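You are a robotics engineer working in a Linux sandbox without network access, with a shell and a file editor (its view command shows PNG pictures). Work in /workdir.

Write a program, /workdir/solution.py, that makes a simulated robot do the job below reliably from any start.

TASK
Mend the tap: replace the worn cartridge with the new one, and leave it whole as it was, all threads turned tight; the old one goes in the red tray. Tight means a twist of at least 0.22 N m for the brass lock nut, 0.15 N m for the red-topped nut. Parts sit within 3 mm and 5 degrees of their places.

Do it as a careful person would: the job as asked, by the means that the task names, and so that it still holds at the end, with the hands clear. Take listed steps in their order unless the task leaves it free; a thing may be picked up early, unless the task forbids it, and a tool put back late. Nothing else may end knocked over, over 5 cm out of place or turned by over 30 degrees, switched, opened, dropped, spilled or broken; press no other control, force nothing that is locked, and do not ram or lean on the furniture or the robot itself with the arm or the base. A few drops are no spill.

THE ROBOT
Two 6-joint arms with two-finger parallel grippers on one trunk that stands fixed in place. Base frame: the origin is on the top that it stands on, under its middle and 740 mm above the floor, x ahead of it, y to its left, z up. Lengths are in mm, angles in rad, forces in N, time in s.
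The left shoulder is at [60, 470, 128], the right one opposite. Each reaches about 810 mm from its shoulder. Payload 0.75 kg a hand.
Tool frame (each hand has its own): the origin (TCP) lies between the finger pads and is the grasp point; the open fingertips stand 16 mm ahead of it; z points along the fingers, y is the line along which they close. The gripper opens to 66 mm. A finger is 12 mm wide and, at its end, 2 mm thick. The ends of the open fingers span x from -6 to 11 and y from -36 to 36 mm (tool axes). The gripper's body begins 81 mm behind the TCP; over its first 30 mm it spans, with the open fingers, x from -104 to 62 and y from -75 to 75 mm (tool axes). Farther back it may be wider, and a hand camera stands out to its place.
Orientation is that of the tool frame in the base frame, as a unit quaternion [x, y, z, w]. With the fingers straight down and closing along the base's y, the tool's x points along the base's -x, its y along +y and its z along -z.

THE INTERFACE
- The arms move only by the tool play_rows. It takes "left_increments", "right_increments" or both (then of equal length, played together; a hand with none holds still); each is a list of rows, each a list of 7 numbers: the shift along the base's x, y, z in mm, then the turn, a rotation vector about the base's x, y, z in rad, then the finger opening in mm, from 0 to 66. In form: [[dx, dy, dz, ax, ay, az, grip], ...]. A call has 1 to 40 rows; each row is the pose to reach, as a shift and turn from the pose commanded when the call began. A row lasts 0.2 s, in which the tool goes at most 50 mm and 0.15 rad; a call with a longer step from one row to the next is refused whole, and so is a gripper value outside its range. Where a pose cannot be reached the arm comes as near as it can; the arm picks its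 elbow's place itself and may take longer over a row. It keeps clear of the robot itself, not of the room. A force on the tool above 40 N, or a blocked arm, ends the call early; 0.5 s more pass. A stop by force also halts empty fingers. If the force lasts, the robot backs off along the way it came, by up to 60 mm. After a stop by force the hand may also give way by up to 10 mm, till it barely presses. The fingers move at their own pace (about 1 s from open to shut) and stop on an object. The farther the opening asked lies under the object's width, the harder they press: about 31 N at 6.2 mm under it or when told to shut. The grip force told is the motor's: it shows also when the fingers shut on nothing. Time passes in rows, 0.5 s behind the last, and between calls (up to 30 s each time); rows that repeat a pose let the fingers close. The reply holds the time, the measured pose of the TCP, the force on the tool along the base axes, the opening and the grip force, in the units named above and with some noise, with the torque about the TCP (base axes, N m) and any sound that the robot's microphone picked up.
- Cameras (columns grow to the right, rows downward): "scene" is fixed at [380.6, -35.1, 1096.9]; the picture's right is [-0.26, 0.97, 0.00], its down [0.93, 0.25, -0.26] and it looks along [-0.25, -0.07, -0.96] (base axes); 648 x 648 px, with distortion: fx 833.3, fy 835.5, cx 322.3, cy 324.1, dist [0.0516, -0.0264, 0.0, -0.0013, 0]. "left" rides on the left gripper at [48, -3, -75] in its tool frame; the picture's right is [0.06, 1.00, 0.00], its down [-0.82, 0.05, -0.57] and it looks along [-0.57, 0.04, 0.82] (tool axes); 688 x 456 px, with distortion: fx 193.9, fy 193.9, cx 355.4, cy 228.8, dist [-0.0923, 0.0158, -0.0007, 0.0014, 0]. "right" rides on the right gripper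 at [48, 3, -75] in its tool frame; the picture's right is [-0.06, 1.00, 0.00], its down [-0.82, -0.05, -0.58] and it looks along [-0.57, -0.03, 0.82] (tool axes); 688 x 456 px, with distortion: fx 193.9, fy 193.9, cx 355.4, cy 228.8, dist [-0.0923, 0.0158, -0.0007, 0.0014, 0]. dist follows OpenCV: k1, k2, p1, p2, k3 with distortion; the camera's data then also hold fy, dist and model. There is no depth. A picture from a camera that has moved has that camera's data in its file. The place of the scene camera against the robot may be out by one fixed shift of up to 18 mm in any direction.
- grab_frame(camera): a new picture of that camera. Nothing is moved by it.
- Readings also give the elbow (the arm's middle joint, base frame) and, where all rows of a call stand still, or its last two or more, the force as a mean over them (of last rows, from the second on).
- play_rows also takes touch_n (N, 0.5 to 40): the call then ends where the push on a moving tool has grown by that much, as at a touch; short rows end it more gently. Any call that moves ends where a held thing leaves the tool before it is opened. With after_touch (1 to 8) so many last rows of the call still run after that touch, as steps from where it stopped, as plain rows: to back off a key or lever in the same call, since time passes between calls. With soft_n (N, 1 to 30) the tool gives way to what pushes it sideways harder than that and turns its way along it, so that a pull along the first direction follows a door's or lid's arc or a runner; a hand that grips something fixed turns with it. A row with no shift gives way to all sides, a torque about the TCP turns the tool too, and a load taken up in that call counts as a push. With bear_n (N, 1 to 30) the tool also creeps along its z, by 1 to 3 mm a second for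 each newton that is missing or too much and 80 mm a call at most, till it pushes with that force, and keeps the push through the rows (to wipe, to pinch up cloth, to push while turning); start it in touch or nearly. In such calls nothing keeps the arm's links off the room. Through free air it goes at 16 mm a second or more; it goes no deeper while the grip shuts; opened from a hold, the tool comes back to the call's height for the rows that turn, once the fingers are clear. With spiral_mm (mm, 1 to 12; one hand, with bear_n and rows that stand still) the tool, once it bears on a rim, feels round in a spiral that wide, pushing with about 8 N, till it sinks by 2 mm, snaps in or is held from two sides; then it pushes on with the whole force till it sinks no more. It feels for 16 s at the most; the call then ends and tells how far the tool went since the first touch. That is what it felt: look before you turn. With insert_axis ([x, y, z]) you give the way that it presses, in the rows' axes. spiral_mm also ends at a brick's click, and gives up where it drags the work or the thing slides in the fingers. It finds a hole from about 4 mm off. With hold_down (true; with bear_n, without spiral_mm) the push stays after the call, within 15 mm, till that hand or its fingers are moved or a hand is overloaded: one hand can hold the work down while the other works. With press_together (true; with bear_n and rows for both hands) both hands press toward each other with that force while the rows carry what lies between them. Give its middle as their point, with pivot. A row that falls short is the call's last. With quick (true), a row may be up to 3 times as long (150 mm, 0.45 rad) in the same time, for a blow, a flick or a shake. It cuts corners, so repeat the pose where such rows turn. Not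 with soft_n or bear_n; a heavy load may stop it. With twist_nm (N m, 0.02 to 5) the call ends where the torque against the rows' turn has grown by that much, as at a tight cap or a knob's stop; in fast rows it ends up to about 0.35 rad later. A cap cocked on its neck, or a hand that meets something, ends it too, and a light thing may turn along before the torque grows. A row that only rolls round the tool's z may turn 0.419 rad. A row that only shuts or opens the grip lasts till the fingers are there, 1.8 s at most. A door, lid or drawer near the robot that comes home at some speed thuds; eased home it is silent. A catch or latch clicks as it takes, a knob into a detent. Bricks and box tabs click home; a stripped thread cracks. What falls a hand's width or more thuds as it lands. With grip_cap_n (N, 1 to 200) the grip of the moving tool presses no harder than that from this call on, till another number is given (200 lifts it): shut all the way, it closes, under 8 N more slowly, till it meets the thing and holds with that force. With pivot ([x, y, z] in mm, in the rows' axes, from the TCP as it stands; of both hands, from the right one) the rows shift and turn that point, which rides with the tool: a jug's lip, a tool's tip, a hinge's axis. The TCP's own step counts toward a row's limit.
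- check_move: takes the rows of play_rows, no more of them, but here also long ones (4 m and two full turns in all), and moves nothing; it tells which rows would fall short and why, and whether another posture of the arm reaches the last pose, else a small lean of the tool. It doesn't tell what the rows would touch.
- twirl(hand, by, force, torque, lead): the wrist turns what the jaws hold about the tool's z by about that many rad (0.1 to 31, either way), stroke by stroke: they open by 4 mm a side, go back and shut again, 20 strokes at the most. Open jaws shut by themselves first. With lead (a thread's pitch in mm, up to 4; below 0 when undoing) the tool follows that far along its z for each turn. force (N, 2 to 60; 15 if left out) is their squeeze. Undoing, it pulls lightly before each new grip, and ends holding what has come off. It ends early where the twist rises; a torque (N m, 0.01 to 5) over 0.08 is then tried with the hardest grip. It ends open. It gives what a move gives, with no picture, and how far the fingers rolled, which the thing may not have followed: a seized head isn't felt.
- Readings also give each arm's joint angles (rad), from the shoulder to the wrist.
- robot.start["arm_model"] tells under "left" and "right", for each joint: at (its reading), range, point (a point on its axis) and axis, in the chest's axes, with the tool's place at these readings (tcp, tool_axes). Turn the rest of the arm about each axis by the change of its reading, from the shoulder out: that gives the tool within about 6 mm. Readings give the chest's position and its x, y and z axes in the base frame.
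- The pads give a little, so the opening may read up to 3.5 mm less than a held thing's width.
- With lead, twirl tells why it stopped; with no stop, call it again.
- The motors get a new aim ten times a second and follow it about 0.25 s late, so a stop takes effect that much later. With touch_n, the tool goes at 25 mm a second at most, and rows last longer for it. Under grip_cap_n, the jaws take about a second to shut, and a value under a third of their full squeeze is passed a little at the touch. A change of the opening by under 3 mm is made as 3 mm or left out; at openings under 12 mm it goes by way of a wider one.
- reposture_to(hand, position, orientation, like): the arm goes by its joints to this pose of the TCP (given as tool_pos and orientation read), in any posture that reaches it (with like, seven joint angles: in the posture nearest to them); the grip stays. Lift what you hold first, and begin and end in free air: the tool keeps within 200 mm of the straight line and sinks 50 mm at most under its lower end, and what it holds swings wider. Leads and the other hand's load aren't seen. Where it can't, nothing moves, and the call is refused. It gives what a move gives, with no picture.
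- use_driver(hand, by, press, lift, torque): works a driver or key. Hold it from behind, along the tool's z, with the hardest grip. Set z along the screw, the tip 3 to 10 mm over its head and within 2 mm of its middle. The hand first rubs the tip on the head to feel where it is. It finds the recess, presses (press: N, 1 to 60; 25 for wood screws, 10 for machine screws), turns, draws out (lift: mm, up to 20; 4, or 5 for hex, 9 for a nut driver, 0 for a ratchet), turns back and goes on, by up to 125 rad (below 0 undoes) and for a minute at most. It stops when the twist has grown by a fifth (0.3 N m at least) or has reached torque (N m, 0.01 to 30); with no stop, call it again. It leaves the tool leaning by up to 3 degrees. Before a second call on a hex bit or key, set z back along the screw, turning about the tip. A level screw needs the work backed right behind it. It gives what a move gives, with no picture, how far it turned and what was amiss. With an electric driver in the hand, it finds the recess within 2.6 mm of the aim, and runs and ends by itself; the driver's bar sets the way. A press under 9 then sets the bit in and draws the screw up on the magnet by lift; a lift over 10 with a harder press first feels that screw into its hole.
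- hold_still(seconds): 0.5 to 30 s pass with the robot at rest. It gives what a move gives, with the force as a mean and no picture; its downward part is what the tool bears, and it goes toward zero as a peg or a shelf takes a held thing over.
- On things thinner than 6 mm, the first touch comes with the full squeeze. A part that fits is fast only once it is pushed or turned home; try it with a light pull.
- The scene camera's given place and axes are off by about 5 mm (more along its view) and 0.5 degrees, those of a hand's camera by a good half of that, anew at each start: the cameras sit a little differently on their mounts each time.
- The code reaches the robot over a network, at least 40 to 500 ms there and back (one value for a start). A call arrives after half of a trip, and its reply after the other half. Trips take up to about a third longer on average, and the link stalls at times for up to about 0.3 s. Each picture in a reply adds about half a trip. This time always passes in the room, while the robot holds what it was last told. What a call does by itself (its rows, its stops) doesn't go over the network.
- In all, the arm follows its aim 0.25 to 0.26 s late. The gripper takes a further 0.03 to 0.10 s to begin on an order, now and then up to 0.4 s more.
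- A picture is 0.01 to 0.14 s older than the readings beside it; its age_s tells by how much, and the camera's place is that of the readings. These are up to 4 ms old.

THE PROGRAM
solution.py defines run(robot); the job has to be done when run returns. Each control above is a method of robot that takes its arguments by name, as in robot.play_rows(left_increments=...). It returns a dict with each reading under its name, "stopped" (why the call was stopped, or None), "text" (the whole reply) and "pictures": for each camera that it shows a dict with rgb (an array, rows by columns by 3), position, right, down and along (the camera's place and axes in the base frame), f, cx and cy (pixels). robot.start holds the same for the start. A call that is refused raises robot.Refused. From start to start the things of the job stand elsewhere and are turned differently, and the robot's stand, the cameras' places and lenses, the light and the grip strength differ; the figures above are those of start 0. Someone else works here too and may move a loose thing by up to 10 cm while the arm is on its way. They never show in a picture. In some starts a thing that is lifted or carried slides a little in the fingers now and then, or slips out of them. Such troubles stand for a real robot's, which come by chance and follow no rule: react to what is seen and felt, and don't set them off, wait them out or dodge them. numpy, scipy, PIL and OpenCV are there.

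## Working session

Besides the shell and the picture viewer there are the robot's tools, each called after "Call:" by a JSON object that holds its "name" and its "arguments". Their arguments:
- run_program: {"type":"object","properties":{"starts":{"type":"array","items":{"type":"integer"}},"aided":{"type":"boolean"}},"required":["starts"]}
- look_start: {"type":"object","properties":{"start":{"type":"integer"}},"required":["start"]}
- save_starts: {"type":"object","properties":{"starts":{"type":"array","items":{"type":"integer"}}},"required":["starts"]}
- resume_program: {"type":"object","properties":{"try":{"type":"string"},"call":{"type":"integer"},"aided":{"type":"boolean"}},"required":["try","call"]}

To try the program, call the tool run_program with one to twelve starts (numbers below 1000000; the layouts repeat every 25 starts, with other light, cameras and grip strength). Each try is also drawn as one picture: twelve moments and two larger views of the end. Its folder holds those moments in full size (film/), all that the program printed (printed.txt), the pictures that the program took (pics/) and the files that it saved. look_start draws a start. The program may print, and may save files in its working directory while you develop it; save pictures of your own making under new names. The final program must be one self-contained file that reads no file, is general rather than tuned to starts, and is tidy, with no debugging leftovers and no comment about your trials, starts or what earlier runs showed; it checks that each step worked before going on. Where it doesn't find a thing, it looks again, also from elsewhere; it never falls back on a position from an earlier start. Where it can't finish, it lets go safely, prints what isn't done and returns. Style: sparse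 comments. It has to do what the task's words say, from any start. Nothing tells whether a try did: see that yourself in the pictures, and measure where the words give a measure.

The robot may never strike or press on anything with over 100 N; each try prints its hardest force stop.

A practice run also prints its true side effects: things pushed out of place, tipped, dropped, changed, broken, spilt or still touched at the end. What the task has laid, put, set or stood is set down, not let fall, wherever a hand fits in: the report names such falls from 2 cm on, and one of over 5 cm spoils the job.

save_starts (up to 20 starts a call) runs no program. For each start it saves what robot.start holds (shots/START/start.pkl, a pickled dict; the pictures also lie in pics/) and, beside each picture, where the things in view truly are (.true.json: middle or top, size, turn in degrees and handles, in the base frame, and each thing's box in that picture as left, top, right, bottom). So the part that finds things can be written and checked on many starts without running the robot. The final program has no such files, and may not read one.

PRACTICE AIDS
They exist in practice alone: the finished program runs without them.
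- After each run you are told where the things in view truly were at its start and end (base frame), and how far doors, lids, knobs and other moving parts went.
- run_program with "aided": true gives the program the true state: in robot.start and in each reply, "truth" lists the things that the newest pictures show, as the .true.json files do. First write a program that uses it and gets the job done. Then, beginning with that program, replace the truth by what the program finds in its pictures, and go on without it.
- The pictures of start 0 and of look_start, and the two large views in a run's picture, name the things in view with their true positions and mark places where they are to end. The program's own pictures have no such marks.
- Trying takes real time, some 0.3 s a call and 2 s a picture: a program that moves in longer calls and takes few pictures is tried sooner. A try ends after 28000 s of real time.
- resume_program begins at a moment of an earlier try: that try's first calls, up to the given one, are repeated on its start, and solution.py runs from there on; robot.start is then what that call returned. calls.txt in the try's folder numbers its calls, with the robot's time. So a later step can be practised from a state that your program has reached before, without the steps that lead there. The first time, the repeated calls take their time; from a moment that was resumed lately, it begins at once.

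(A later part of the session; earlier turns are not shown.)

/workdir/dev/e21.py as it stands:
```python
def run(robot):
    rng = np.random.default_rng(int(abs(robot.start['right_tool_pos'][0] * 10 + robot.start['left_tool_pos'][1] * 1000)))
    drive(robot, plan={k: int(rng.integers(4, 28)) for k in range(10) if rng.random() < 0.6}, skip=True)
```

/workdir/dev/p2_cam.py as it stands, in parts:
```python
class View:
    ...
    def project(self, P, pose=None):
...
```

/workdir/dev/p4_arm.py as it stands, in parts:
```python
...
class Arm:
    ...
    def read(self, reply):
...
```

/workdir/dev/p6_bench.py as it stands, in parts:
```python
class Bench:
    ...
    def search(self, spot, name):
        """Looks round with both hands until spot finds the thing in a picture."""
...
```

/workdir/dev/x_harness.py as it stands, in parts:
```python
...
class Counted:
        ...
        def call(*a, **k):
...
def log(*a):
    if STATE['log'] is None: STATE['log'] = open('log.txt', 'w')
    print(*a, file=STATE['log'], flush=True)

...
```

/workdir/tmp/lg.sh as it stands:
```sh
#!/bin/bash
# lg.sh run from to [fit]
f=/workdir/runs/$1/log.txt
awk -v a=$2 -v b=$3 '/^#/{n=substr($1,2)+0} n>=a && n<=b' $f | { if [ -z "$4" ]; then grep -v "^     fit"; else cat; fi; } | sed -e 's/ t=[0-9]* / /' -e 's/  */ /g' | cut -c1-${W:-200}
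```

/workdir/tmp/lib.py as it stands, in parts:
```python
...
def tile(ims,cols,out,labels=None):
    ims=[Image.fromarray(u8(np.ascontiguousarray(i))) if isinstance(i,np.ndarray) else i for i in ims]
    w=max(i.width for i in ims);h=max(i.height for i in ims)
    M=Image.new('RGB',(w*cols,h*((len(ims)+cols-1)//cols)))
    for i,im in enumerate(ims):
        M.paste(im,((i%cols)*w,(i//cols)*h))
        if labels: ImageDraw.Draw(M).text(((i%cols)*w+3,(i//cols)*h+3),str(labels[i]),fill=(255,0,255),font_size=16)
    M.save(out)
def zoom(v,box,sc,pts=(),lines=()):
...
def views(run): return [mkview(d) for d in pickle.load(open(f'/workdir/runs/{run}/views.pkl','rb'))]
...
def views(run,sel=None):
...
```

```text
start 211: the program ran to its end; ended at 1795 s after 1059 calls; force stops 0; side effects: none; picture: runs/037_start211/film.png
truly, at the start (base frame, mm): new cartridge middle [99.0, -284.0, 44.0], turned 157.0 degrees; cross handle middle [115.0, 0.0, 138.0], turned 90.0 degrees; gold dome cover middle [115.0, 0.0, 99.0], turned 90.0 degrees; red-topped nut top [-135.0, 0.0, 0.0], turned 90.0 degrees; worn cartridge middle [115.0, 0.0, 120.0], turned 90.0 degrees; scrap tray top [118.0, 247.0, 4.0], turned 93.0 degrees; red tray middle [118.0, 247.0, 15.0], turned 93.0 degrees
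truly, at the end (base frame, mm): new cartridge middle [248.0, -78.0, 44.0], turned -117.0 degrees; cross handle middle [115.0, -2.0, 125.0], turned 89.0 degrees; gold dome cover middle [115.0, 0.0, 99.0], turned 90.0 degrees; red-topped nut top [-135.0, 0.0, 0.0], turned 90.0 degrees; worn cartridge middle [114.0, 250.0, 48.0], turned 91.0 degrees; scrap tray top [118.0, 249.0, 4.0], turned 92.0 degrees; red tray middle [118.0, 249.0, 15.0], turned 92.0 degrees
 -1.84] [ 0.6 -0.   0.  -0.1  2.4 -0.7 -0.6] [ 0.1  1.1 -2. ] n 16 rms 0.74
left [111.41   0.22   0.51] [-0.6 -0.  -0.1 -0.9  1.6  0.4  1. ] [ 0.2 -1.4  3.1] n 16 rms 0.74
main right tray [114. 253.   2.] new [  99. -281.   -2.]
  INJECT red-topped nut call<send<move<travel<approach from [  0.   0. 197.] row 8
  #98 move<travel<approach injected slip ['heard: thud']
the red-topped nut slipped in the fingers
0 strip red-topped nut   from call  41  t=201 real=202 at=[ 16.3 -38.8  13.5] axis=[-0.  -0.3]
1 strip cross handle     from call 106  t=239 real=240 at=[  60.  -139.7   -0. ] axis=[ 0.2 -0.5]
  #142 comes_loose<take_off<fetch  ['heard: pop']
2 strip dome cover       from call 132  t=274 real=273 at=[ -61.4 -139.8    0. ] axis=[-0.6 -0.1]
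  INJECT lock nut call<send<move<travel<approach from [  2.  -1. 203.] row 8
  #225 move<travel<approach injected slip ['heard: thud']
the lock nut slipped in the fingers
3 strip lock nut         from call 155  t=541 real=527 at=[ 131.4 -206.5   -0. ] axis=[-0.5 -0.3]
  INJECT worn cartridge call<send<move<travel<scrap from [ -1.   1. 147.] row 1
  #319 move<travel<scrap injected slip 
the worn cartridge slipped in the fingers
4 scrap worn cartridge   from call 304  t=765 real=723 at=[ -1.7 249.    4.1] axis=[-0.2 -0.2]
  INJECT new cartridge call<send<lower<put_on<fit from [ -1.   1. 149.] row 1
  #443 lower<put_on<fit injected slip 
the new cartridge slipped in the fingers
the new cartridge met no support
the new cartridge met no support
the new cartridge met no support
the new cartridge met no support
the new cartridge met no support
the new cartridge met no support
the new cartridge met no support
the new cartridge met no support
the new cartridge met no support
the new cartridge met no support
the new cartridge met no support
the new cartridge met no support
the new cartridge met no support
the new cartridge met no support
the new cartridge met no support
SKIPPED fit new cartridge Trouble('the new cartridge could not be handled')
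6 fit lock nut           from call 683  t=1275 real=1200 at=[-0.3  0.  80.5] axis=[-0.5 -0.3]
  #830 bear<press_home<fit  ['heard: snap']
7 fit dome cover         from call 795  t=1328 real=1244 at=[-0.5 -0.  79.3] axis=[-0.6 -0.1]
the cross handle does not sit in its place
the cross handle is not where it was
SKIPPED fit cross handle Trouble('the cross handle was not found')
9 fit red-topped nut     from call 943  t=1783 real=1661 at=[  0.    0.1 151.8] axis=[-0.  -0.3]
end at call 1054

start 213: the program ran to its end; ended at 1912 s after 1122 calls; force stops 0; side effects: none; picture: runs/037_start213/film.png
truly, at the start (base frame, mm): new cartridge middle [211.0, 0.0, 44.0], turned 96.0 degrees; cross handle middle [115.0, 50.0, 138.0], turned 90.0 degrees; gold dome cover middle [115.0, 50.0, 99.0], turned 90.0 degrees; scrap tray top [198.0, 257.0, 4.0], turned 116.0 degrees; red tray middle [198.0, 257.0, 15.0], turned 116.0 degrees
truly, at the end (base frame, mm): new cartridge middle [115.0, 50.0, 120.0], turned 158.0 degrees; cross handle middle [115.0, 50.0, 138.0], turned 90.0 degrees; gold dome cover middle [115.0, 50.0, 99.0], turned 90.0 degrees; red-topped nut top [-135.0, 50.0, 0.0], turned 90.0 degrees; worn cartridge middle [189.0, 267.0, 48.0], turned 83.0 degrees; scrap tray top [198.0, 256.0, 4.0], turned 116.0 degrees; red tray middle [198.0, 256.0, 15.0], turned 116.0 degrees
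arm would meet the robot's body; short by 9.0 mm and 0.0 rad)"]
  #1078 settle<move<pick  ["left hand out of reach, approached as far as the arm can: row 2 (row 2: the arm would meet the robot's body; short by 4.0 mm and 0.0 rad)"]
  #1079 settle<move<pick  ["left hand out of reach, approached as far as the arm can: row 2 (row 2: the arm would meet the robot's body; short by 3.0 mm and 0.0 rad)"]
  #1080 settle<move<pick  ["left hand out of reach, approached as far as the arm can: row 2 (row 2: the arm would meet the robot's body; short by 5.0 mm and 0.017 rad)"]
  #1081 lower<pick<fetch  ["left hand out of reach, approached as far as the arm can: row 2 (row 2: the arm would meet the robot's body; short by 3.0 mm and 0.0 rad)"]
the fingers met something over the red-topped nut
  #1095 move<pick<fetch  ["left hand out of reach, approached as far as the arm can: row 4 (row 4: the arm would meet the robot's body; short by 10.0 mm and 0.017 rad)"]
  #1096 settle<move<pick  ["left hand out of reach, approached as far as the arm can: row 2 (row 2: the arm would meet the robot's body; short by 4.0 mm and 0.0 rad)"]
  #1097 settle<move<pick  ["left hand out of reach, approached as far as the arm can: row 2 (row 2: the arm would meet the robot's body; short by 4.0 mm and 0.0 rad)"]
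  #1098 settle<move<pick  ["left hand out of reach, approached as far as the arm can: row 2 (row 2: the arm would meet the robot's body; short by 3.0 mm and 0.0 rad)"]
  #1099 lower<pick<fetch  ["left hand out of reach, approached as far as the arm can: row 2 (row 2: the arm would meet the robot's body; short by 3.0 mm and 0.0 rad)"]
the fingers met something over the red-topped nut
  #1113 move<pick<fetch  ["left hand out of reach, approached as far as the arm can: row 4 (row 4: the arm would meet the robot's body; short by 8.0 mm and 0.017 rad)"]
  #1114 settle<move<pick  ["left hand out of reach, approached as far as the arm can: row 2 (row 2: the arm would meet the robot's body; short by 5.0 mm and 0.0 rad)"]
  #1115 settle<move<pick  ["left hand out of reach, approached as far as the arm can: row 2 (row 2: the arm would meet the robot's body; short by 4.0 mm and 0.0 rad)"]
  #1116 settle<move<pick  ["left hand out of reach, approached as far as the arm can: row 2 (row 2: the arm would meet the robot's body; short by 5.0 mm and 0.017 rad)"]
the fingers met something over the red-topped nut
SKIPPED fit red-topped nut Trouble('the red-topped nut could not be handled')
end at call 1117

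start 219: the program ran to its end; ended at 1912 s after 1141 calls; force stops 0; side effects: tap worn was dropped, not set down; picture: runs/037_start219/film.png
truly, at the start (base frame, mm): new cartridge middle [163.0, -29.0, 44.0], turned -68.0 degrees; cross handle middle [115.0, 100.0, 138.0], turned 90.0 degrees; gold dome cover middle [115.0, 100.0, 99.0], turned 90.0 degrees; red-topped nut top [-135.0, 100.0, 0.0], turned 90.0 degrees; scrap tray top [181.0, 299.0, 4.0], turned 62.0 degrees; red tray middle [181.0, 299.0, 15.0], turned 62.0 degrees
truly, at the end (base frame, mm): new cartridge middle [115.0, 100.0, 120.0], turned -28.0 degrees; cross handle middle [78.0, 330.0, 14.0], turned -13.0 degrees; brass lock nut middle [115.0, 100.0, 95.0], turned 166.0 degrees; gold dome cover middle [115.0, 100.0, 99.0], turned 90.0 degrees; red-topped nut top [-135.0, 100.0, 0.0], turned 90.0 degrees; worn cartridge middle [242.0, 190.0, 16.0], turned 131.0 degrees; scrap tray top [201.0, 338.0, 4.0], turned 44.0 degrees; red tray middle [201.0, 338.0, 15.0], turned 44.0 degrees
the fingers met something over the worn cartridge
the fingers did not close on the worn cartridge
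the fingers met something over the worn cartridge
the fingers met something over the worn cartridge
the fingers met something over the worn cartridge
the fingers met something over the worn cartridge
the fingers met something over the worn cartridge
the fingers did not close on the worn cartridge
the fingers did not close on the worn cartridge
the fingers did not close on the worn cartridge
the fingers did not close on the worn cartridge
the fingers did not close on the worn cartridge
  #544 move<rise<pick stopped in row 4 (left hand): the held thing left the tool; the commanded pose is now the measured one 
the worn cartridge slipped in the fingers
SKIPPED scrap worn cartridge Trouble('the worn cartridge could not be handled')
  INJECT new cartridge call<send<lower<put_on<fit from [ -1.   0. 156.] row 1
  #559 lower<put_on<fit injected slip 
the new cartridge slipped in the fingers
5 fit new cartridge      from call 544  t=1008 real=927 at=[-0.5  0.6 76.2] axis=[0. 0.]
  INJECT lock nut call<send<lower<put_on<fit from [ -1.  -2. 187.] row 2
  #641 lower<put_on<fit injected slip 
the lock nut slipped in the fingers
6 fit lock nut           from call 626  t=1164 real=1073 at=[-0.2  0.1 81.7] axis=[ 0.5 -0. ]
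  #769 bear<press_home<fit  ['heard: snap']
7 fit dome cover         from call 730  t=1217 real=1116 at=[-0.7  0.1 80.7] axis=[-0.2  0.1]
  INJECT cross handle call<send<move<travel<put_on from [-93. 125. 214.] row 11
  #781 move<travel<put_on injected slip ['heard: thud']
the cross handle slipped in the fingers
the fingers met something over the cross handle
the fingers met something over the cross handle
the fingers met something over the cross handle
the fingers met something over the cross handle
the fingers met something over the cross handle
the fingers met something over the cross handle
the fingers met something over the cross handle
the fingers met something over the cross handle
the fingers met something over the cross handle
the fingers met something over the cross handle
the fingers met something over the cross handle
the fingers met something over the cross handle
the fingers met something over the cross handle
the fingers met something over the cross handle
SKIPPED fit cross handle Trouble('the cross handle could not be handled')
9 fit red-topped nut     from call 1061  t=1902 real=1698 at=[ -0.1   0.3 153. ] axis=[-0.3  0.2]
end at call 1136

start 220: the program ran to its end; ended at 1555 s after 947 calls; force stops 0; side effects: tap cover on the floor; tap head was dropped, not set down; tap nut was dropped, not set down; picture: runs/037_start220/film.png
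truly, at the start (base frame, mm): new cartridge middle [196.0, -89.0, 44.0], turned -78.0 degrees; cross handle middle [115.0, 50.0, 138.0], turned 90.0 degrees; gold dome cover middle [115.0, 50.0, 99.0], turned 90.0 degrees; scrap tray top [123.0, 288.0, 4.0], turned 106.0 degrees; red tray middle [123.0, 288.0, 15.0], turned 106.0 degrees
truly, at the end (base frame, mm): new cartridge middle [115.0, 50.0, 120.0], turned 50.0 degrees; cross handle middle [115.0, 50.0, 138.0], turned 0.0 degrees; brass lock nut middle [115.0, 50.0, 95.0], turned -86.0 degrees; worn cartridge middle [90.0, 315.0, 48.0], turned 89.0 degrees; scrap tray top [120.0, 294.0, 4.0], turned 107.0 degrees; red tray middle [120.0, 294.0, 15.0], turned 107.0 degrees
 -0.1  2.2 -2.5 -0.4] [ 1.  -0.7 -4.1] n 16 rms 0.58
main left tray [134. 292.   3.] new [200. -94.  -1.]
0 strip red-topped nut   from call  38  t=170 real=182 at=[-99.  111.3  -0.1] axis=[0.1 0.2]
  INJECT cross handle call<send<move<travel<look_from from [  0.  -0. 202.] row 4
  #117 move<travel<look_from injected slip ['heard: thud']
the cross handle slipped in the fingers
the cross handle is not where it was
  #262 move<rise<pick stopped in row 10 (left hand): the held thing left the tool; the commanded pose is now the measured one 
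the cross handle slipped in the fingers
1 strip cross handle     from call 102  t=486 real=511 at=[-220.4  189.    -0. ] axis=[0.4 0.1]
  #281 comes_loose<take_off<fetch  ['heard: pop']
  #282 move<take_off<fetch stopped in row 6 (left hand): the held thing left the tool; the commanded pose is now the measured one 
the dome cover slipped in the fingers
2 strip dome cover       from call 271  t=550 real=569 at=[109.6 101.3  -0. ] axis=[-0.3  0.1]
  INJECT lock nut call<send<move<travel<look_from from [  1.   1. 202.] row 6
  #370 move<travel<look_from injected slip 
the left arm was stopped: injected slip
3 strip lock nut         from call 314  t=666 real=688 at=[-168.5   79.8   -0.2] axis=[0.3 0.2]
4 scrap worn cartridge   from call 384  t=715 real=734 at=[-24.3 265.4   4. ] axis=[0.1 0.4]
  INJECT new cartridge call<send<move<travel<put_on from [  83. -135.  154.] row 2
  #434 move<travel<put_on injected slip ['heard: thud']
the new cartridge slipped in the fingers
5 fit new cartridge      from call 421  t=883 real=879 at=[-0.1  0.5 75.4] axis=[0. 0.]
  INJECT lock nut call<send<move<travel<put_on from [-166.   81.   25.] row 8
  #540 move<travel<put_on injected slip ['heard: thud']
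the lock nut slipped in the fingers
6 fit lock nut           from call 529  t=1224 real=1187 at=[-0.1 -0.1 81.3] axis=[0.3 0.2]
  INJECT dome cover call<send<move<travel<put_on from [108. 102. 205.] row 11
  #739 move<travel<put_on injected slip ['heard: thud, thud']
the dome cover slipped in the fingers
SKIPPED fit dome cover Trouble('the dome cover was not found')
  INJECT cross handle call<send<move<travel<put_on from [-221.  188.  215.] row 2
  #789 move<travel<put_on injected slip ['heard: thud']
the cross handle slipped in the fingers
8 fit cross handle       from call 778  t=1435 real=1375 at=[ -0.4   0.1 123.8] axis=[0.4 0.1]
9 fit red-topped nut     from call 864  t=1545 real=1503 at=[ -0.3   0.3 152.8] axis=[0.1 0.2]
end at call 942

start 224: the program ran to its end; ended at 1799 s after 1032 calls; force stops 0; side effects: tap head on the floor; tap top on the floor; picture: runs/037_start224/film.png
truly, at the start (base frame, mm): new cartridge middle [279.0, -139.0, 44.0], turned 99.0 degrees; cross handle middle [115.0, -100.0, 138.0], turned 90.0 degrees; gold dome cover middle [115.0, -100.0, 99.0], turned 90.0 degrees; worn cartridge middle [115.0, -100.0, 120.0], turned 90.0 degrees; scrap tray top [132.0, 154.0, 4.0], turned 56.0 degrees
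truly, at the end (base frame, mm): new cartridge middle [116.0, -100.0, 120.0], turned 103.0 degrees; gold dome cover middle [115.0, -100.0, 99.0], turned 89.0 degrees; red-topped nut top [-135.0, -100.0, 0.0], turned 90.0 degrees; worn cartridge middle [101.0, 145.0, 48.0], turned 91.0 degrees; scrap tray top [132.0, 154.0, 4.0], turned 56.0 degrees; red tray middle [132.0, 154.0, 15.0], turned 56.0 degrees
d nut Trouble('the red-topped nut was not found')
  INJECT cross handle call<send<move<travel<look_from from [-106.  -68.  201.] row 3
  #138 move<travel<look_from injected slip ['heard: thud']
the cross handle slipped in the fingers
1 strip cross handle     from call 121  t=325 real=316 at=[-128.2  -38.6    0. ] axis=[ 0.2 -0.2]
  #185 comes_loose<take_off<fetch  ['heard: pop']
  INJECT dome cover call<send<move<take_off<fetch from [ -2.  -1. 115.] row 9
  #186 move<take_off<fetch injected slip 
the dome cover slipped in the fingers
2 strip dome cover       from call 176  t=385 real=369 at=[ 101.9 -109.4   -0. ] axis=[-0.8 -0.1]
  INJECT lock nut call<send<move<take_off<fetch from [ -1.  -0. 115.] row 5
  #270 move<take_off<fetch injected slip 
the lock nut slipped in the fingers
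3 strip lock nut         from call 216  t=526 real=512 at=[ -59.  -140.2   -0.2] axis=[-0.6 -0.3]
4 scrap worn cartridge   from call 297  t=630 real=607 at=[-13.8 243.2   3.9] axis=[-0.5 -0.2]
  INJECT new cartridge call<send<lower<put_on<fit from [  0.   0. 156.] row 0
  #380 lower<put_on<fit injected slip 
the new cartridge slipped in the fingers
5 fit new cartridge      from call 364  t=718 real=687 at=[ 0.  -0.1 77. ] axis=[0. 0.]
6 fit lock nut           from call 423  t=861 real=821 at=[-0.6 -0.  82.4] axis=[-0.6 -0.3]
  INJECT dome cover call<send<lower<put_on<fit from [  1.   1. 196.] row 3
  #527 lower<put_on<fit injected slip 
the dome cover slipped in the fingers
  #568 bear<press_home<fit  ['heard: snap']
7 fit dome cover         from call 511  t=946 real=901 at=[-1.1  0.  81.3] axis=[-0.8 -0.1]
  INJECT cross handle call<send<move<travel<put_on from [-128.  -38.   28.] row 4
  #581 move<travel<put_on injected slip 
the cross handle slipped in the fingers
the fingers did not close on the cross handle
the fingers did not close on the cross handle
the fingers did not close on the cross handle
the fingers did not close on the cross handle
the fingers did not close on the cross handle
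the fingers did not close on the cross handle
the fingers did not close on the cross handle
the fingers did not close on the cross handle
the fingers did not close on the cross handle
the fingers did not close on the cross handle
the fingers did not close on the cross handle
SKIPPED fit cross handle Trouble('the cross handle could not be handled')
  #997 move<travel<look_from  ['heard: thud, thud, thud']
SKIPPED fit red-topped nut Trouble('the red-topped nut was not found')
end at call 1027
```

```bash
cd /workdir && cat > tmp/drops.py <<'E'
import sys,re,glob,ast,collections
for d in sorted(glob.glob('/workdir/runs/%s_start*'%sys.argv[1])):
    L=open(d+'/log.txt').read().split('\n'); P=open(d+'/printed.txt').read()
    steps=[];cur=None
    for l in L:
        m=re.match(r'#(\d+)',l)
        if l.startswith('===='): cur=dict(name=l[5:],first=None,slips=[],see=[]); steps.append(cur)
        elif cur is None: continue
        elif m:
            n=int(m[1]); cur['last']=n; cur['first']=cur['first'] or n
            if 'injected slip' in l or 'left the tool' in l: cur['slips'].append('%d%s@%s'%(n,'' if 'injected' in l else 'N',re.search(r'p=\[(.*?)\]',l)[1].split()[2])); cur['want']=1
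        elif cur.get('want') and re.match(r'   (see|cocked|on tap)',l):
            mm=re.search(r'see .*?(\d\.\d\d) \[(.*?)\] tilt (\S+)',l)
            if mm: cur['see'].append('%s t%s'%(','.join(str(round(float(x))) for x in mm[2].split()),mm[3])); cur['want']=0
    for s in steps:
        bad=('SKIPPED '+s['name'][2:]) in P or (s is steps[-1] and 'FAILED' in P)
        if s['slips'] or bad: print(d[-3:],'%-24s'%s['name'],'BAD' if bad else 'ok ','%d-%d'%(s['first'] or 0,s.get('last',0)),' '.join(s['slips']),'|',' ; '.join(s['see']))
E
python3 tmp/drops.py 037
```

```text
201 0 strip red-topped nut   ok  42-97 88@199.6 | 49,-102,0 t0.00
201 1 strip cross handle     ok  98-136 107@203.3 | -61,-140,0 t0.00
201 2 strip dome cover       ok  137-235 148@204. | 136,-37,0 t3.14
201 3 strip lock nut         ok  236-333 305@202.5 | 29,-179,0 t0.00
201 4 scrap worn cartridge   BAD 334-577 345@143.8 | 
201 5 fit new cartridge      ok  578-700 589@155.7 | 34,-334,0 t1.57
201 6 fit lock nut           BAD 701-1072 711@203.2 | -108,-78,0 t1.57
201 7 fit dome cover         ok  1073-1203 1084@206.6 | 47,-182,0 t3.14
201 8 fit cross handle       ok  1204-1255 1220@208.1 | 
201 9 fit red-topped nut     ok  1256-1389 1264@209.3 | 80,-279,0 t1.57
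202 0 strip red-topped nut   ok  42-116 89@193.7 | -41,-150,0 t0.00
202 2 strip dome cover       ok  145-167 158@206. | 75,-292,0 t0.00
202 3 strip lock nut         BAD 168-301 234@203.1 | 65,-287,0 t1.57
202 4 scrap worn cartridge   BAD 302-343  | 
202 5 fit new cartridge      BAD 344-416  | 
202 6 fit lock nut           BAD 417-447  | 
202 7 fit dome cover         BAD 448-624  | 
202 8 fit cross handle       ok  625-679 644@212.1 | -128,-141,0 t0.00
202 9 fit red-topped nut     ok  680-840 687@208.5 | -3,-130,0 t3.14
203 0 strip red-topped nut   ok  42-179 92@44.8 | -98,-82,0 t1.57
203 1 strip cross handle     ok  180-203 195@173. | -59,-110,0 t0.00
203 3 strip lock nut         ok  232-319 287@186.4 | -158,-129,0 t0.00
203 7 fit dome cover         BAD 472-521 481@205.6 | 
203 8 fit cross handle       BAD 522-743  | 
203 9 fit red-topped nut     BAD 744-1499  | 
205 0 strip red-topped nut   BAD 38-100 85@196. | -253,105,0 t1.57
206 0 strip red-topped nut   ok  39-97 88@197.2 | -72,76,0 t0.00
206 2 strip dome cover       ok  124-165 135@204.1 | -110,150,0 t0.00
206 3 strip lock nut         BAD 166-258 220@204.1 | 
206 5 fit new cartridge      ok  303-358 318@156.4 | 69,-91,0 t0.00
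206 6 fit lock nut           BAD 359-532 376N@60.9 | 74,16,0 t0.00
206 7 fit dome cover         ok  533-588 542@204.4 | 
206 8 fit cross handle       ok  589-635 599N@200.6 | 117,144,0 t0.00
207 0 strip red-topped nut   ok  38-126 88@197.1 | -350,329,0 t1.57
207 1 strip cross handle     ok  127-151 143@173.2 | 105,-95,0 t0.00
207 2 strip dome cover       ok  152-191 162@202.8 | -59,-140,0 t0.00
207 3 strip lock nut         ok  192-270 242@205.5 | 40,-169,0 t0.00
207 5 fit new cartridge      ok  338-414 350@153.3 | -170,-108,0 t0.00
207 9 fit red-topped nut     BAD 565-612  | 
210 0 strip red-topped nut   BAD 39-91 82@200.2 | -70,-14,0 t1.57
210 1 strip cross handle     BAD 92-338 103@204.3 | -111,-40,0 t0.82
210 2 strip dome cover       ok  339-381 349@203.9 | -100,-110,0 t0.00
210 4 scrap worn cartridge   BAD 447-712 466@220.3 | -23,162,0 t1.57
210 5 fit new cartridge      ok  713-771 731@140.3 | -37,-191,0 t0.00
210 6 fit lock nut           ok  772-868 782@202.2 | 
210 7 fit dome cover         ok  869-999 879@204.3 | -203,-172,0 t1.57
210 8 fit cross handle       BAD 1000-1364  | 
210 9 fit red-topped nut     BAD 1365-1459  | 
211 0 strip red-topped nut   ok  42-106 98@196.9 | 16,-39,14 t0.00
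211 3 strip lock nut         ok  156-304 225@201.3 | 179,-6,0 t1.57
211 4 scrap worn cartridge   ok  305-427 319@150.9 | -58,143,0 t1.57
211 5 fit new cartridge      BAD 428-683 443@144.6 | 
211 8 fit cross handle       BAD 834-943  | 
213 0 strip red-topped nut   BAD 42-364 93@196.3 | -165,331,0 t1.57
213 1 strip cross handle     ok  365-384 375@202. | -174,196,0 t0.00
213 5 fit new cartridge      ok  511-562 521@148.4 | -79,190,0 t0.00
213 6 fit lock nut           ok  563-730 572@205.5 | 182,37,0 t1.57
213 7 fit dome cover         ok  731-793 747@182.5 | 
213 9 fit red-topped nut     BAD 822-1122  | 
219 1 strip cross handle     ok  103-126 118@123. | -92,122,0 t0.00
219 4 scrap worn cartridge   BAD 219-544 235@218.7 544N@62.7 | 94,90,0 t1.57
219 5 fit new cartridge      ok  545-626 559@151.8 | -197,202,0 t0.00
219 6 fit lock nut           ok  627-730 641@175. | 
219 8 fit cross handle       BAD 773-1061 781@213.8 | -38,227,0 t0.00
220 1 strip cross handle     ok  103-271 117@202. 262N@149.8 | 98,155,0 t3.14 ; -220,189,0 t0.00
220 2 strip dome cover       ok  272-314 282N@156.8 | 110,101,0 t0.00
220 3 strip lock nut         ok  315-384 370@201.3 | -168,80,0 t0.00
220 5 fit new cartridge      ok  422-529 434@157.1 | 60,-155,0 t1.57
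220 6 fit lock nut           ok  530-730 540@234.6 | -123,226,0 t3.14
220 7 fit dome cover         BAD 731-778 739@205.1 | 
220 8 fit cross handle       ok  779-864 789@215.1 | -191,171,0 t0.82
224 0 strip red-topped nut   BAD 37-121 83@198.9 | 
224 1 strip cross handle     ok  122-176 138@174.3 | -70,-182,0 t0.82
224 2 strip dome cover       ok  177-216 186@208.6 | 102,-109,0 t0.00
224 3 strip lock nut         ok  217-297 270@189.8 | -59,-140,0 t0.00
224 5 fit new cartridge      ok  365-423 380@150. | 28,-158,0 t0.00
224 7 fit dome cover         ok  512-571 527@182.7 | 
224 8 fit cross handle       BAD 572-995 581@208.6 | -161,27,0 t3.14
224 9 fit red-topped nut     BAD 996-1032  | 
```

```bash
cd /workdir && for r in runs/037_start*; do grep "robot's body" $r/log.txt | sed -e 's/ open=.*row [0-9]*: the arm would meet the robot.s body;//' -e 's/ t=[0-9]* / /; s/  */ /g' | awk -v r=${r: -3} '{k=$3 int($5/15) $NF; print r, $0}' | awk 'NR<=3 || NR%14==0' | cut -c1-170; done
```

```text
201 #730 r lower<pick<fetch p=[-107.4 -79.4 60.5] tilt=[10.7 15.5] yaw=0.96 short by 6.0 mm and 0.0 rad)"]
201 #754 r lower<pick<fetch p=[-108.9 -79.4 60. ] tilt=[10.3 15.4] yaw=0.96 short by 7.0 mm and 0.0 rad)"]
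201 #779 r lower<pick<fetch p=[-109.1 -78.8 58.7] tilt=[10.4 15.5] yaw=0.99 short by 10.0 mm and 0.017 rad)"]
201 #977 r lower<pick<fetch p=[-109.7 -79.4 61.1] tilt=[10.3 15.5] yaw=0.98 short by 6.0 mm and 0.0 rad)"]
205 #99 r move<travel<pick p=[-163.7 10. 221.8] tilt=[-0.1 -0. ] yaw=0.29 short by 23.0 mm and 0.017 rad)"]
205 #100 r move<travel<pick p=[-163.7 10. 221.8] tilt=[-0.1 -0. ] yaw=0.29 short by 23.0 mm and 0.017 rad)"]
210 #1373 r move<pick<fetch p=[-68.2 20.8 87.6] tilt=[-0. -0.] yaw=2.01 short by 28.0 mm and 0.0 rad)"]
210 #1374 r settle<move<pick p=[-68.3 20.9 86. ] tilt=[ 0.1 -0.1] yaw=2.01 short by 17.0 mm and 0.0 rad)"]
210 #1375 r settle<move<pick p=[-68.2 20.7 85.7] tilt=[ 0.1 -0.1] yaw=2.01 short by 18.0 mm and 0.0 rad)"]
210 #1431 r settle<move<pick p=[-67.5 18.6 80.1] tilt=[0.2 0. ] yaw=2.02 short by 16.0 mm and 0.0 rad)"]
213 #105 l move<pick<fetch p=[-165.3 326.3 58.5] tilt=[-0.2 -0.5] yaw=-1.78 short by 8.0 mm and 0.0 rad)"]
213 #106 l settle<move<pick p=[-165.2 326.4 58.2] tilt=[-0.2 -0.5] yaw=-1.78 short by 6.0 mm and 0.0 rad)"]
213 #107 l settle<move<pick p=[-165. 326.3 58.1] tilt=[-0.2 -0.5] yaw=-1.78 short by 5.0 mm and 0.0 rad)"]
213 #159 l move<pick<fetch p=[-166.5 327.2 60.1] tilt=[-0.3 -0.5] yaw=-1.73 short by 11.0 mm and 0.0 rad)"]
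213 #216 l settle<move<pick p=[-166.9 327.3 57. ] tilt=[ 0. -0.2] yaw=-1.76 short by 5.0 mm and 0.017 rad)"]
213 #296 l move<pick<fetch p=[-166.4 329.1 62.1] tilt=[-0.1 -0.3] yaw=-1.75 short by 12.0 mm and 0.0 rad)"]
213 #837 l settle<move<pick p=[-167.2 327.8 58.6] tilt=[-0.4 -0.4] yaw=-1.76 short by 4.0 mm and 0.0 rad)"]
213 #892 l settle<move<pick p=[-167.4 328.8 59.6] tilt=[-0.1 -0.3] yaw=-1.76 short by 5.0 mm and 0.0 rad)"]
213 #971 l settle<move<pick p=[-166.8 328. 59.4] tilt=[-0.3 -0.5] yaw=-1.76 short by 4.0 mm and 0.0 rad)"]
213 #1026 l settle<move<pick p=[-166.7 326.8 57.1] tilt=[-0.1 -0.2] yaw=-1.74 short by 6.0 mm and 0.0 rad)"]
213 #1081 l lower<pick<fetch p=[-166.9 326.5 56.3] tilt=[-0. -0.1] yaw=-1.76 short by 3.0 mm and 0.0 rad)"]
```

```bash
cd /workdir && cat > tmp/sh.py <<'E'
# sh.py run:call[:x,y,z[:half]] ... -> zoomed hand views
exec(open('/workdir/tmp/lib.py').read())
ims=[];lab=[]
for a in sys.argv[1:]:
    f=a.split(':'); run=f[0] if '_' in f[0] else '037_start'+f[0]; call=int(f[1])
    v=views(run,lambda d:d['call']>=call and d['call']<call+25)[0]
    if len(f)>2:
        P=np.array([float(x) for x in f[2].split(',')]); h=float(f[3]) if len(f)>3 else 60
        u=v.project(P[None])[0]; ims.append(zoom(v,(u[0]-h,u[1]-h*.75,u[0]+h,u[1]+h*.75),210/h))
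    else: ims.append(zoom(v,(40,0,648,456),420/608))
    lab.append('%s #%d'%(run[-3:],v.call))
tile(ims,3,'/workdir/tmp/a.png',lab)
E
python3 tmp/sh.py 201:346 201:720:-108,-78,10 202:240 202:262 206:222:0,0,100 206:382:74,16,20 210:90:-70,-14,10 210:110:-111,-40,10 210:475:-23,162,10 219:245:94,90,10 219:790:-38,227,10 224:590:-161,27,10
```

```text
(no output)
```

View /workdir/tmp/a.png

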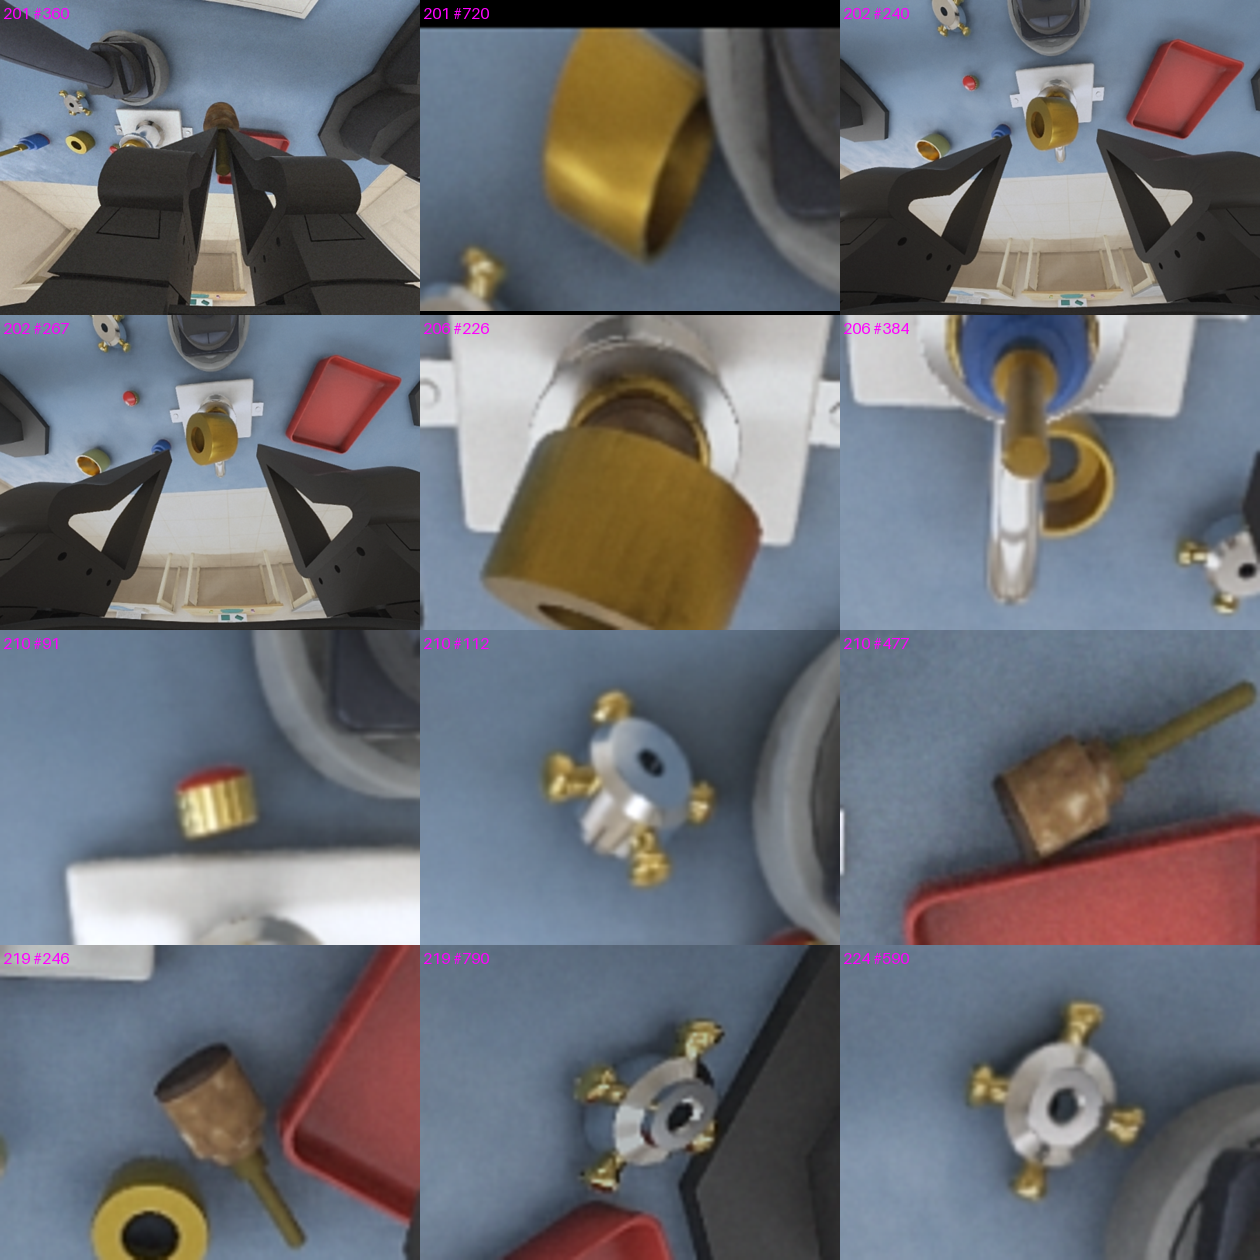

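```bash
cd /workdir && F='s/ F=\[[^]]* \([-0-9.]*\) *\]/ Fz=\1/; s/ Mz=.*dev=\[[^]]*\]//; s/ gf=[0-9]*//; s/ LOOK.*/ LOOK/'; grep -h "SKIPPED" runs/037_start210/printed.txt; echo 210; W=230 tmp/lg.sh 037_start210 112 150 | sed "$F" | grep -v "travel\|slack\|release" | head -24; echo 219; W=230 tmp/lg.sh 037_start219 790 812 | sed "$F" | grep -v "travel\|slack\|release"; echo 224; W=230 tmp/lg.sh 037_start224 590 630 | sed "$F" | grep -v "travel\|slack\|release"; echo 203;  W=230 tmp/lg.sh 037_start203 522 536 | sed "$F" | grep -v "travel\|slack\|release"; echo 207; grep -n "stopped in row" runs/037_start207/log.txt | cut -c1-330 | head -3
```

```text
SKIPPED strip red-topped nut Trouble('the hand cannot get at the red-topped nut')
SKIPPED strip cross handle Trouble('the cross handle could not be handled')
SKIPPED scrap worn cartridge Trouble('the worn cartridge could not be handled')
SKIPPED fit cross handle Trouble('the cross handle could not be handled')
210
#112 LOOK
 see cross handle 0.54 [-111.2 -40.4 -0. ] tilt 0.82 turn 2.49
#115 r move<pick<fetch p=[-87.7 -57.5 190.4] tilt=[-14.1 11.6] yaw=-0.67 open=48.9 Fz=2.2 
#116 r move<pick<fetch p=[-88.1 -57.4 94.7] tilt=[-14.9 11. ] yaw=-0.65 open=48.9 Fz=3.9 
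#117 LOOK
 see cross handle 0.59 [-110.5 -39.1 -0. ] tilt 0.82 turn 2.47
#118 r move<pick<fetch p=[-107.6 -42.8 63.3] tilt=[-14.4 11.3] yaw=-0.67 open=48.9 Fz=0.3 
#119 r settle<move<pick p=[-106.2 -41.4 62.1] tilt=[-14.4 11.6] yaw=-0.67 open=48.9 Fz=4.2 
#120 r lower<pick<fetch p=[-106.2 -41.9 56.2] tilt=[-14.8 11.6] yaw=-0.67 open=48.9 Fz=5.7 
#121 r lower<pick<fetch p=[-106.9 -42.1 49.3] tilt=[-14.8 11.6] yaw=-0.67 open=48.9 Fz=4.4 
#122 r lower<pick<fetch p=[-106.9 -42.2 43.3] tilt=[-14.8 11.6] yaw=-0.67 open=48.9 Fz=3.3 
#123 r lower<pick<fetch p=[-107. -42.1 36.1] tilt=[-14.8 11.6] yaw=-0.67 open=48.9 Fz=4.1 
#124 r lower<pick<fetch p=[-107. -41.9 29.2] tilt=[-14.7 11.7] yaw=-0.67 open=48.9 Fz=3.9 
#125 r fingers<grip<pick p=[-107.1 -41.9 29.1] tilt=[-14.8 11.7] yaw=-0.67 open=42.1 Fz=5.6 
#128 r move<rise<recover p=[-88.5 -55. 96.2] tilt=[-15.2 12. ] yaw=-0.67 open=49.1 Fz=-5.7 
#129 r move<rise<recover p=[-89.5 -56.2 196.5] tilt=[-15.3 12. ] yaw=-0.67 open=49.1 Fz=-5.5 
#130 r move<rise<recover p=[-87.7 -55. 195.3] tilt=[0.1 0.1] yaw=-0.67 open=49.1 Fz=-3.9 
#132 LOOK
 on tap cross handle [ 0.1 0.7 123.4] yaw 0.33 share 0.22 like 0.51
#135 LOOK
 see cross handle 0.60 [-113. -41.5 -0.1] tilt 0.82 turn 2.46
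#138 r move<pick<fetch p=[-90.1 -59.4 191.1] tilt=[-14. 11.9] yaw=-0.68 open=48.9 Fz=2.1 
#139 r move<pick<fetch p=[-91. -59.5 93.1] tilt=[-14.7 11.6] yaw=-0.68 open=48.9 Fz= 
#140 LOOK
219
#790 LOOK
 see cross handle 0.51 [-37.9 227.4 -0. ] tilt 0.00 turn 1.35
#793 LOOK
 see cross handle 0.59 [-36.3 230. 0.1] tilt 3.14 turn 1.35
#796 l move<pick<fetch p=[ -8.3 187. 189.3] tilt=[-18.4 29.6] yaw=-1.01 open=49.0 Fz=-3.1 
#797 l move<pick<fetch p=[ -7.3 187.2 74.7] tilt=[-18.9 29.7] yaw=-1.00 open=49.0 Fz=3.2 
#798 LOOK
 see cross handle 0.63 [-35.8 228.5 0.1] tilt 3.14 turn 1.34
#799 l move<pick<fetch p=[-31.8 220.9 51.5] tilt=[-18.5 29.7] yaw=-1.02 open=49.0 Fz=-2.6 
#800 l lower<pick<fetch p=[-32.2 222.4 44.1] tilt=[-18.5 30. ] yaw=-1.02 open=49.0 Fz= 
#801 l lower<pick<fetch p=[-32.3 221.8 38.8] tilt=[-18.5 30.2] yaw=-1.02 open=49.0 Fz=4.3 
#802 l lower<pick<fetch p=[-32. 222.2 36.5] tilt=[-18.4 30.3] yaw=-1.02 open=48.8 Fz=25.1 
#805 l move<rise<recover p=[ -8.3 185.5 92.7] tilt=[-18.5 29.9] yaw=-1.02 open=49.0 Fz=-3.2 
#806 l move<rise<recover p=[ -7.3 186.4 197.2] tilt=[-18.4 29.7] yaw=-1.02 open=49.0 Fz=-4.7 
#807 l move<rise<recover p=[ -9.8 186.6 196.3] tilt=[ 0.1 -0.1] yaw=-1.01 open=49.0 Fz=3.4 
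#809 LOOK
 on tap cross handle [ -0.4 -0.3 123.3] yaw -0.03 share 0.22 like 0.51
#812 LOOK
 see cross handle 0.70 [-36.8 230.5 0. ] tilt 3.14 turn 1.34
224
#590 LOOK
 see cross handle 0.59 [-161.3 27.1 0. ] tilt 3.14 turn -1.86
#594 r move<pick<fetch p=[-205.4 3. 188.5] tilt=[30.5 16.6] yaw=0.50 open=49.0 Fz= 
#595 r move<pick<fetch p=[-202.2 3.7 75.8] tilt=[31. 16.5] yaw=0.49 open=49.0 Fz=3.6 
#596 LOOK
 see cross handle 0.52 [-159.6 27.2 0.2] tilt 3.14 turn -1.86
#597 r move<pick<fetch p=[-163. 23.7 52.9] tilt=[31. 16.7] yaw=0.49 open=49.0 Fz=3.1 
#598 r settle<move<pick p=[-163.1 25.5 52.6] tilt=[30.8 16.9] yaw=0.50 open=49.0 Fz=1.4 
#599 r lower<pick<fetch p=[-165.3 27.4 47.3] tilt=[30.7 16.8] yaw=0.49 open=49.0 Fz=1.4 
#600 r lower<pick<fetch p=[-164.3 23.3 40.9] tilt=[30.8 16.6] yaw=0.49 open=49.0 Fz=2.8 
#601 r lower<pick<fetch p=[-162.2 24.6 33.5] tilt=[30.9 16.5] yaw=0.49 open=49.0 Fz=3.3 
#602 r lower<pick<fetch p=[-163.4 23.5 26. ] tilt=[31.1 16.3] yaw=0.49 open=49.0 Fz=2.7 
#603 r lower<pick<fetch p=[-164.2 28.4 22.9] tilt=[30.8 16.8] yaw=0.49 open=49.0 Fz=2.4 
#604 r fingers<grip<pick p=[-164.6 29.9 23.3] tilt=[30.8 16.9] yaw=0.49 open=33.4 Fz=3.2 
#605 r move<rise<pick p=[-204.6 13. 77.7] tilt=[30.9 16.8] yaw=0.49 open=33.4 Fz=-6.2 
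#606 r move<rise<pick p=[-204.8 11.6 193.4] tilt=[31. 16.6] yaw=0.49 open=33.4 Fz=-6.1 
#607 r move<rise<pick p=[-203.4 12.6 195.1] tilt=[ 0.5 -0.1] yaw=0.50 open=33.4 Fz=-4.3 
#611 LOOK
#614 r move<approach<set_aside p=[ 107.6 -157.8 187.2] tilt=[-5.8 34.3] yaw=1.75 open=33.1 Fz=0.8 
#615 r move<approach<set_aside p=[ 106.4 -155.8 92.8] tilt=[-6.5 34.4] yaw=1.76 open=33.4 Fz=3.3 
#616 r move<approach<set_aside p=[ 100.1 -114.5 37.9] tilt=[-6. 34.5] yaw=1.74 open=33.4 Fz=1.8 
#617 r lower<set_down<set_aside p=[ 99.5 -114.7 33. ] tilt=[-6. 34.6] yaw=1.75 open=33.4 Fz=2.9 
#618 r lower<set_down<set_aside p=[ 101.2 -111.4 29.2] tilt=[-6.1 34.6] yaw=1.75 open=33.4 Fz=0.8 
#619 r lower<set_down<set_aside p=[ 100.9 -113.3 24.2] tilt=[-6. 34.5] yaw=1.75 open=33.4 Fz=3.3 
#620 r lower<set_down<set_aside p=[ 101.6 -112.4 21.4] tilt=[-5.9 34.6] yaw=1.74 open=33.4 Fz=5.3 
#621 r lower<set_down<set_aside p=[ 102.2 -111.2 21.3] tilt=[-5.8 35.1] yaw=1.74 open=33.4 Fz=13.6 
#625 r move<rise<set_down p=[ 111.2 -151.2 78.2] tilt=[-5.5 35.4] yaw=1.74 open=49.4 Fz=-6.1 
#626 r move<rise<set_down p=[ 113.7 -152.4 197. ] tilt=[-5. 35.4] yaw=1.73 open=49.4 Fz=-4.9 
#627 r move<rise<set_down p=[ 110.7 -150. 196.2] tilt=[-0. 0.] yaw=1.73 open=49.4 Fz=-3.6 
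#628 LOOK
 see cross handle 0.74 [ 105. -108.4 0. ] tilt 3.14 turn -0.59
203
#526 LOOK
 see cross handle 0.80 [ -59.3 -109.7 -0. ] tilt 0.00 turn 0.74
#527 r move<pick<fetch p=[ -59.6 -109.4 51.7] tilt=[-0.1 0. ] yaw=-0.04 open=48.8 Fz=3.3 
#528 r lower<pick<fetch p=[ -59. -109.9 38.5] tilt=[-0. 0.] yaw=-0.05 open=48.8 Fz=4.2 
#529 r lower<pick<fetch p=[ -59. -109. 36.] tilt=[0.1 0.4] yaw=-0.05 open=50.0 Fz=25.6 
#532 r move<rise<recover p=[ -56.9 -110.1 196.3] tilt=[0.3 0.3] yaw=-0.06 open=48.8 Fz=-4.9 
#534 LOOK
 on tap cross handle [ 0.6 0.9 123.8] yaw 0.16 share 0.18 like 0.44
207
238:#119 t=243 l move<pick<fetch              p=[-298.8  327.2  137.5] tilt=[-35.6  -3.5] yaw=0.07 open=38.9 gf=0 F=[ 0.9  0.8 -5.5] Mz=0.01 dev=[  2  -8 -10   0   1   2] stopped in row 6 (left hand): the force on the tool passed its limit at 40 N (the readings are from after the stop); the commanded pose is now the measured one
```

```bash
cd /workdir && F='s/ F=\[[^]]* \([-0-9.]*\) *\]/ Fz=\1/; s/ Mz=.*dev=\[[^]]*\]//; s/ gf=[0-9]*//; s/ LOOK.*/ LOOK/'; echo 224; W=230 tmp/lg.sh 037_start224 628 700 | sed "$F" | grep  "see\|grip<" | head -20; grep "#526 LOOK" runs/037_start203/log.txt | cut -c1-420;  grep "#628 LOOK" runs/037_start224/log.txt | cut -c1-420; echo 207; W=230 tmp/lg.sh 037_start207 88 126 | sed "$F" | grep -v "slack\|release" | cut -c1-140 | tail -22; python3 tmp/sh.py 203:526:-59,-110,15:50 224:628:105,-108,10:40 224:636:105,-108,10 210:117:-111,-40,10 207:116 207:126
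```

```text
224
 see cross handle 0.74 [ 105. -108.4 0. ] tilt 3.14 turn -0.59
 see cross handle 0.77 [ 102.9 -108.9 0.1] tilt 3.14 turn -0.62
#641 r fingers<grip<pick p=[ 109.7 -108. 20. ] tilt=[-34.7 -5.5] yaw=0.16 open=33.4 Fz=6.7 
 see cross handle 0.70 [ -40.2 -154.7 -0. ] tilt 3.14 turn 0.51
 see cross handle 0.66 [ -42.5 -156.1 0. ] tilt 3.14 turn 0.51
#677 r fingers<grip<pick p=[ -36.4 -159.1 16.5] tilt=[-34.1 9.3] yaw=-0.27 open=42.6 Fz=4.2 
 see cross handle 0.76 [ -42.1 -155.8 0. ] tilt 3.14 turn 0.51
 see cross handle 0.73 [ -43.9 -156.7 0.1] tilt 3.14 turn 0.50
#526 LOOK fit cross handle pick<fetch<fit [('new cartr', [115.0, 1.0, 120.0], 52.0, 0), ('cross han', [57.0, -110.0, 14.0], -47.0, 0), ('brass loc', [115.0, 0.0, 95.0], 18.0, 0), ('gold dome', [-284.0, 2211.0, -711.0], -79.0, 90), ('worn cart', [20.0, 194.0, 48.0], 90.0, 0), ('red tray', [28.0, 193.0, 15.0], 109.0, 0), ('tap leafl', [-280.0, 25.0, 133.0], 94.0, 0)]
#628 LOOK fit cross handle set_down<set_aside<fetch 
207
 see red-topped nut 0.42
#108 r move<travel<look_from p=[-142.1 -158.6 224.1] tilt=[-0.1 -0.2] yaw=0.01 open=66.0 Fz=-4.7 
#109 r move<travel<look_from p=[-141.1 -158. 224.4] tilt=[-0.1 0.1] yaw=0.01 open=66.0 Fz=3.4 
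#110 LOOK
 see red-topped nut 0.42
#111 r move<travel<look_from p=[ 77.8 102.2 225.2] tilt=[0.2 0.2] yaw=1.21 open=66.0 Fz=-7.4 
#112 LOOK
 see red-topped nut 0.42 [-350. 329.1 0. ] tilt 1.57 turn 0.07
#113 r move<travel<park p=[ 78.4 102. 261.8] tilt=[0. 0.2] yaw=1.21 open=66.0 Fz= 
#114 r move<travel<park p=[ 180.9 -336.6 260.6] tilt=[ 0.1 -0.1] yaw=0.01 open=66.0 Fz= 
#115 l move<travel<pick p=[ 32. 437.1 260.7] tilt=[ 0. -0.3] yaw=0.03 open=38.9 Fz=4.6 
#116 l move<travel<pick p=[-299.8 332.9 257.4] tilt=[-0.1 0.1] yaw=0.06 open=38.9 Fz=-5.7 
#117 l move<travel<pick p=[-299.7 334.4 189.3] tilt=[0.1 0. ] yaw=0.07 open=38.9 Fz=2.9 
#118 l move<pick<fetch p=[-300. 331.8 191.1] tilt=[-34.9 -2.8] yaw=0.07 open=38.9 Fz= 
#119 l move<pick<fetch p=[-298.8 327.2 137.5] tilt=[-35.6 -3.5] yaw=0.07 open=38.9 Fz=-5.5 stopped in row 6 (left hand): the force on the to
#122 l move<rise<recover p=[-299. 327.4 196.3] tilt=[-35.7 -3.4] yaw=0.07 open=38.9 Fz=-5.8 ['stops so far: 1, the hardest at 40 N']
#123 l move<rise<recover p=[-300.3 328. 195.2] tilt=[-0. -0.1] yaw=0.08 open=38.9 Fz=-4.2 ['stops so far: 1, the hardest at 40 N']
#124 l move<travel<look_from p=[-300. 327.5 200.3] tilt=[0.1 0. ] yaw=0.08 open=38.9 Fz=-5.2 ['stops so far: 1, the hardest at 40 N']
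#125 l move<travel<look_from p=[-300.8 328. 201.1] tilt=[-0.3 -0.1] yaw=-0.01 open=66.0 Fz=2.8 ['stops so far: 1, the hardest at 40 N']
#126 LOOK
 see red-topped nut 0.47 [ 23.5 177.7 -0. ] tilt 0.00 turn 0.07
==== 1 strip cross handle
```

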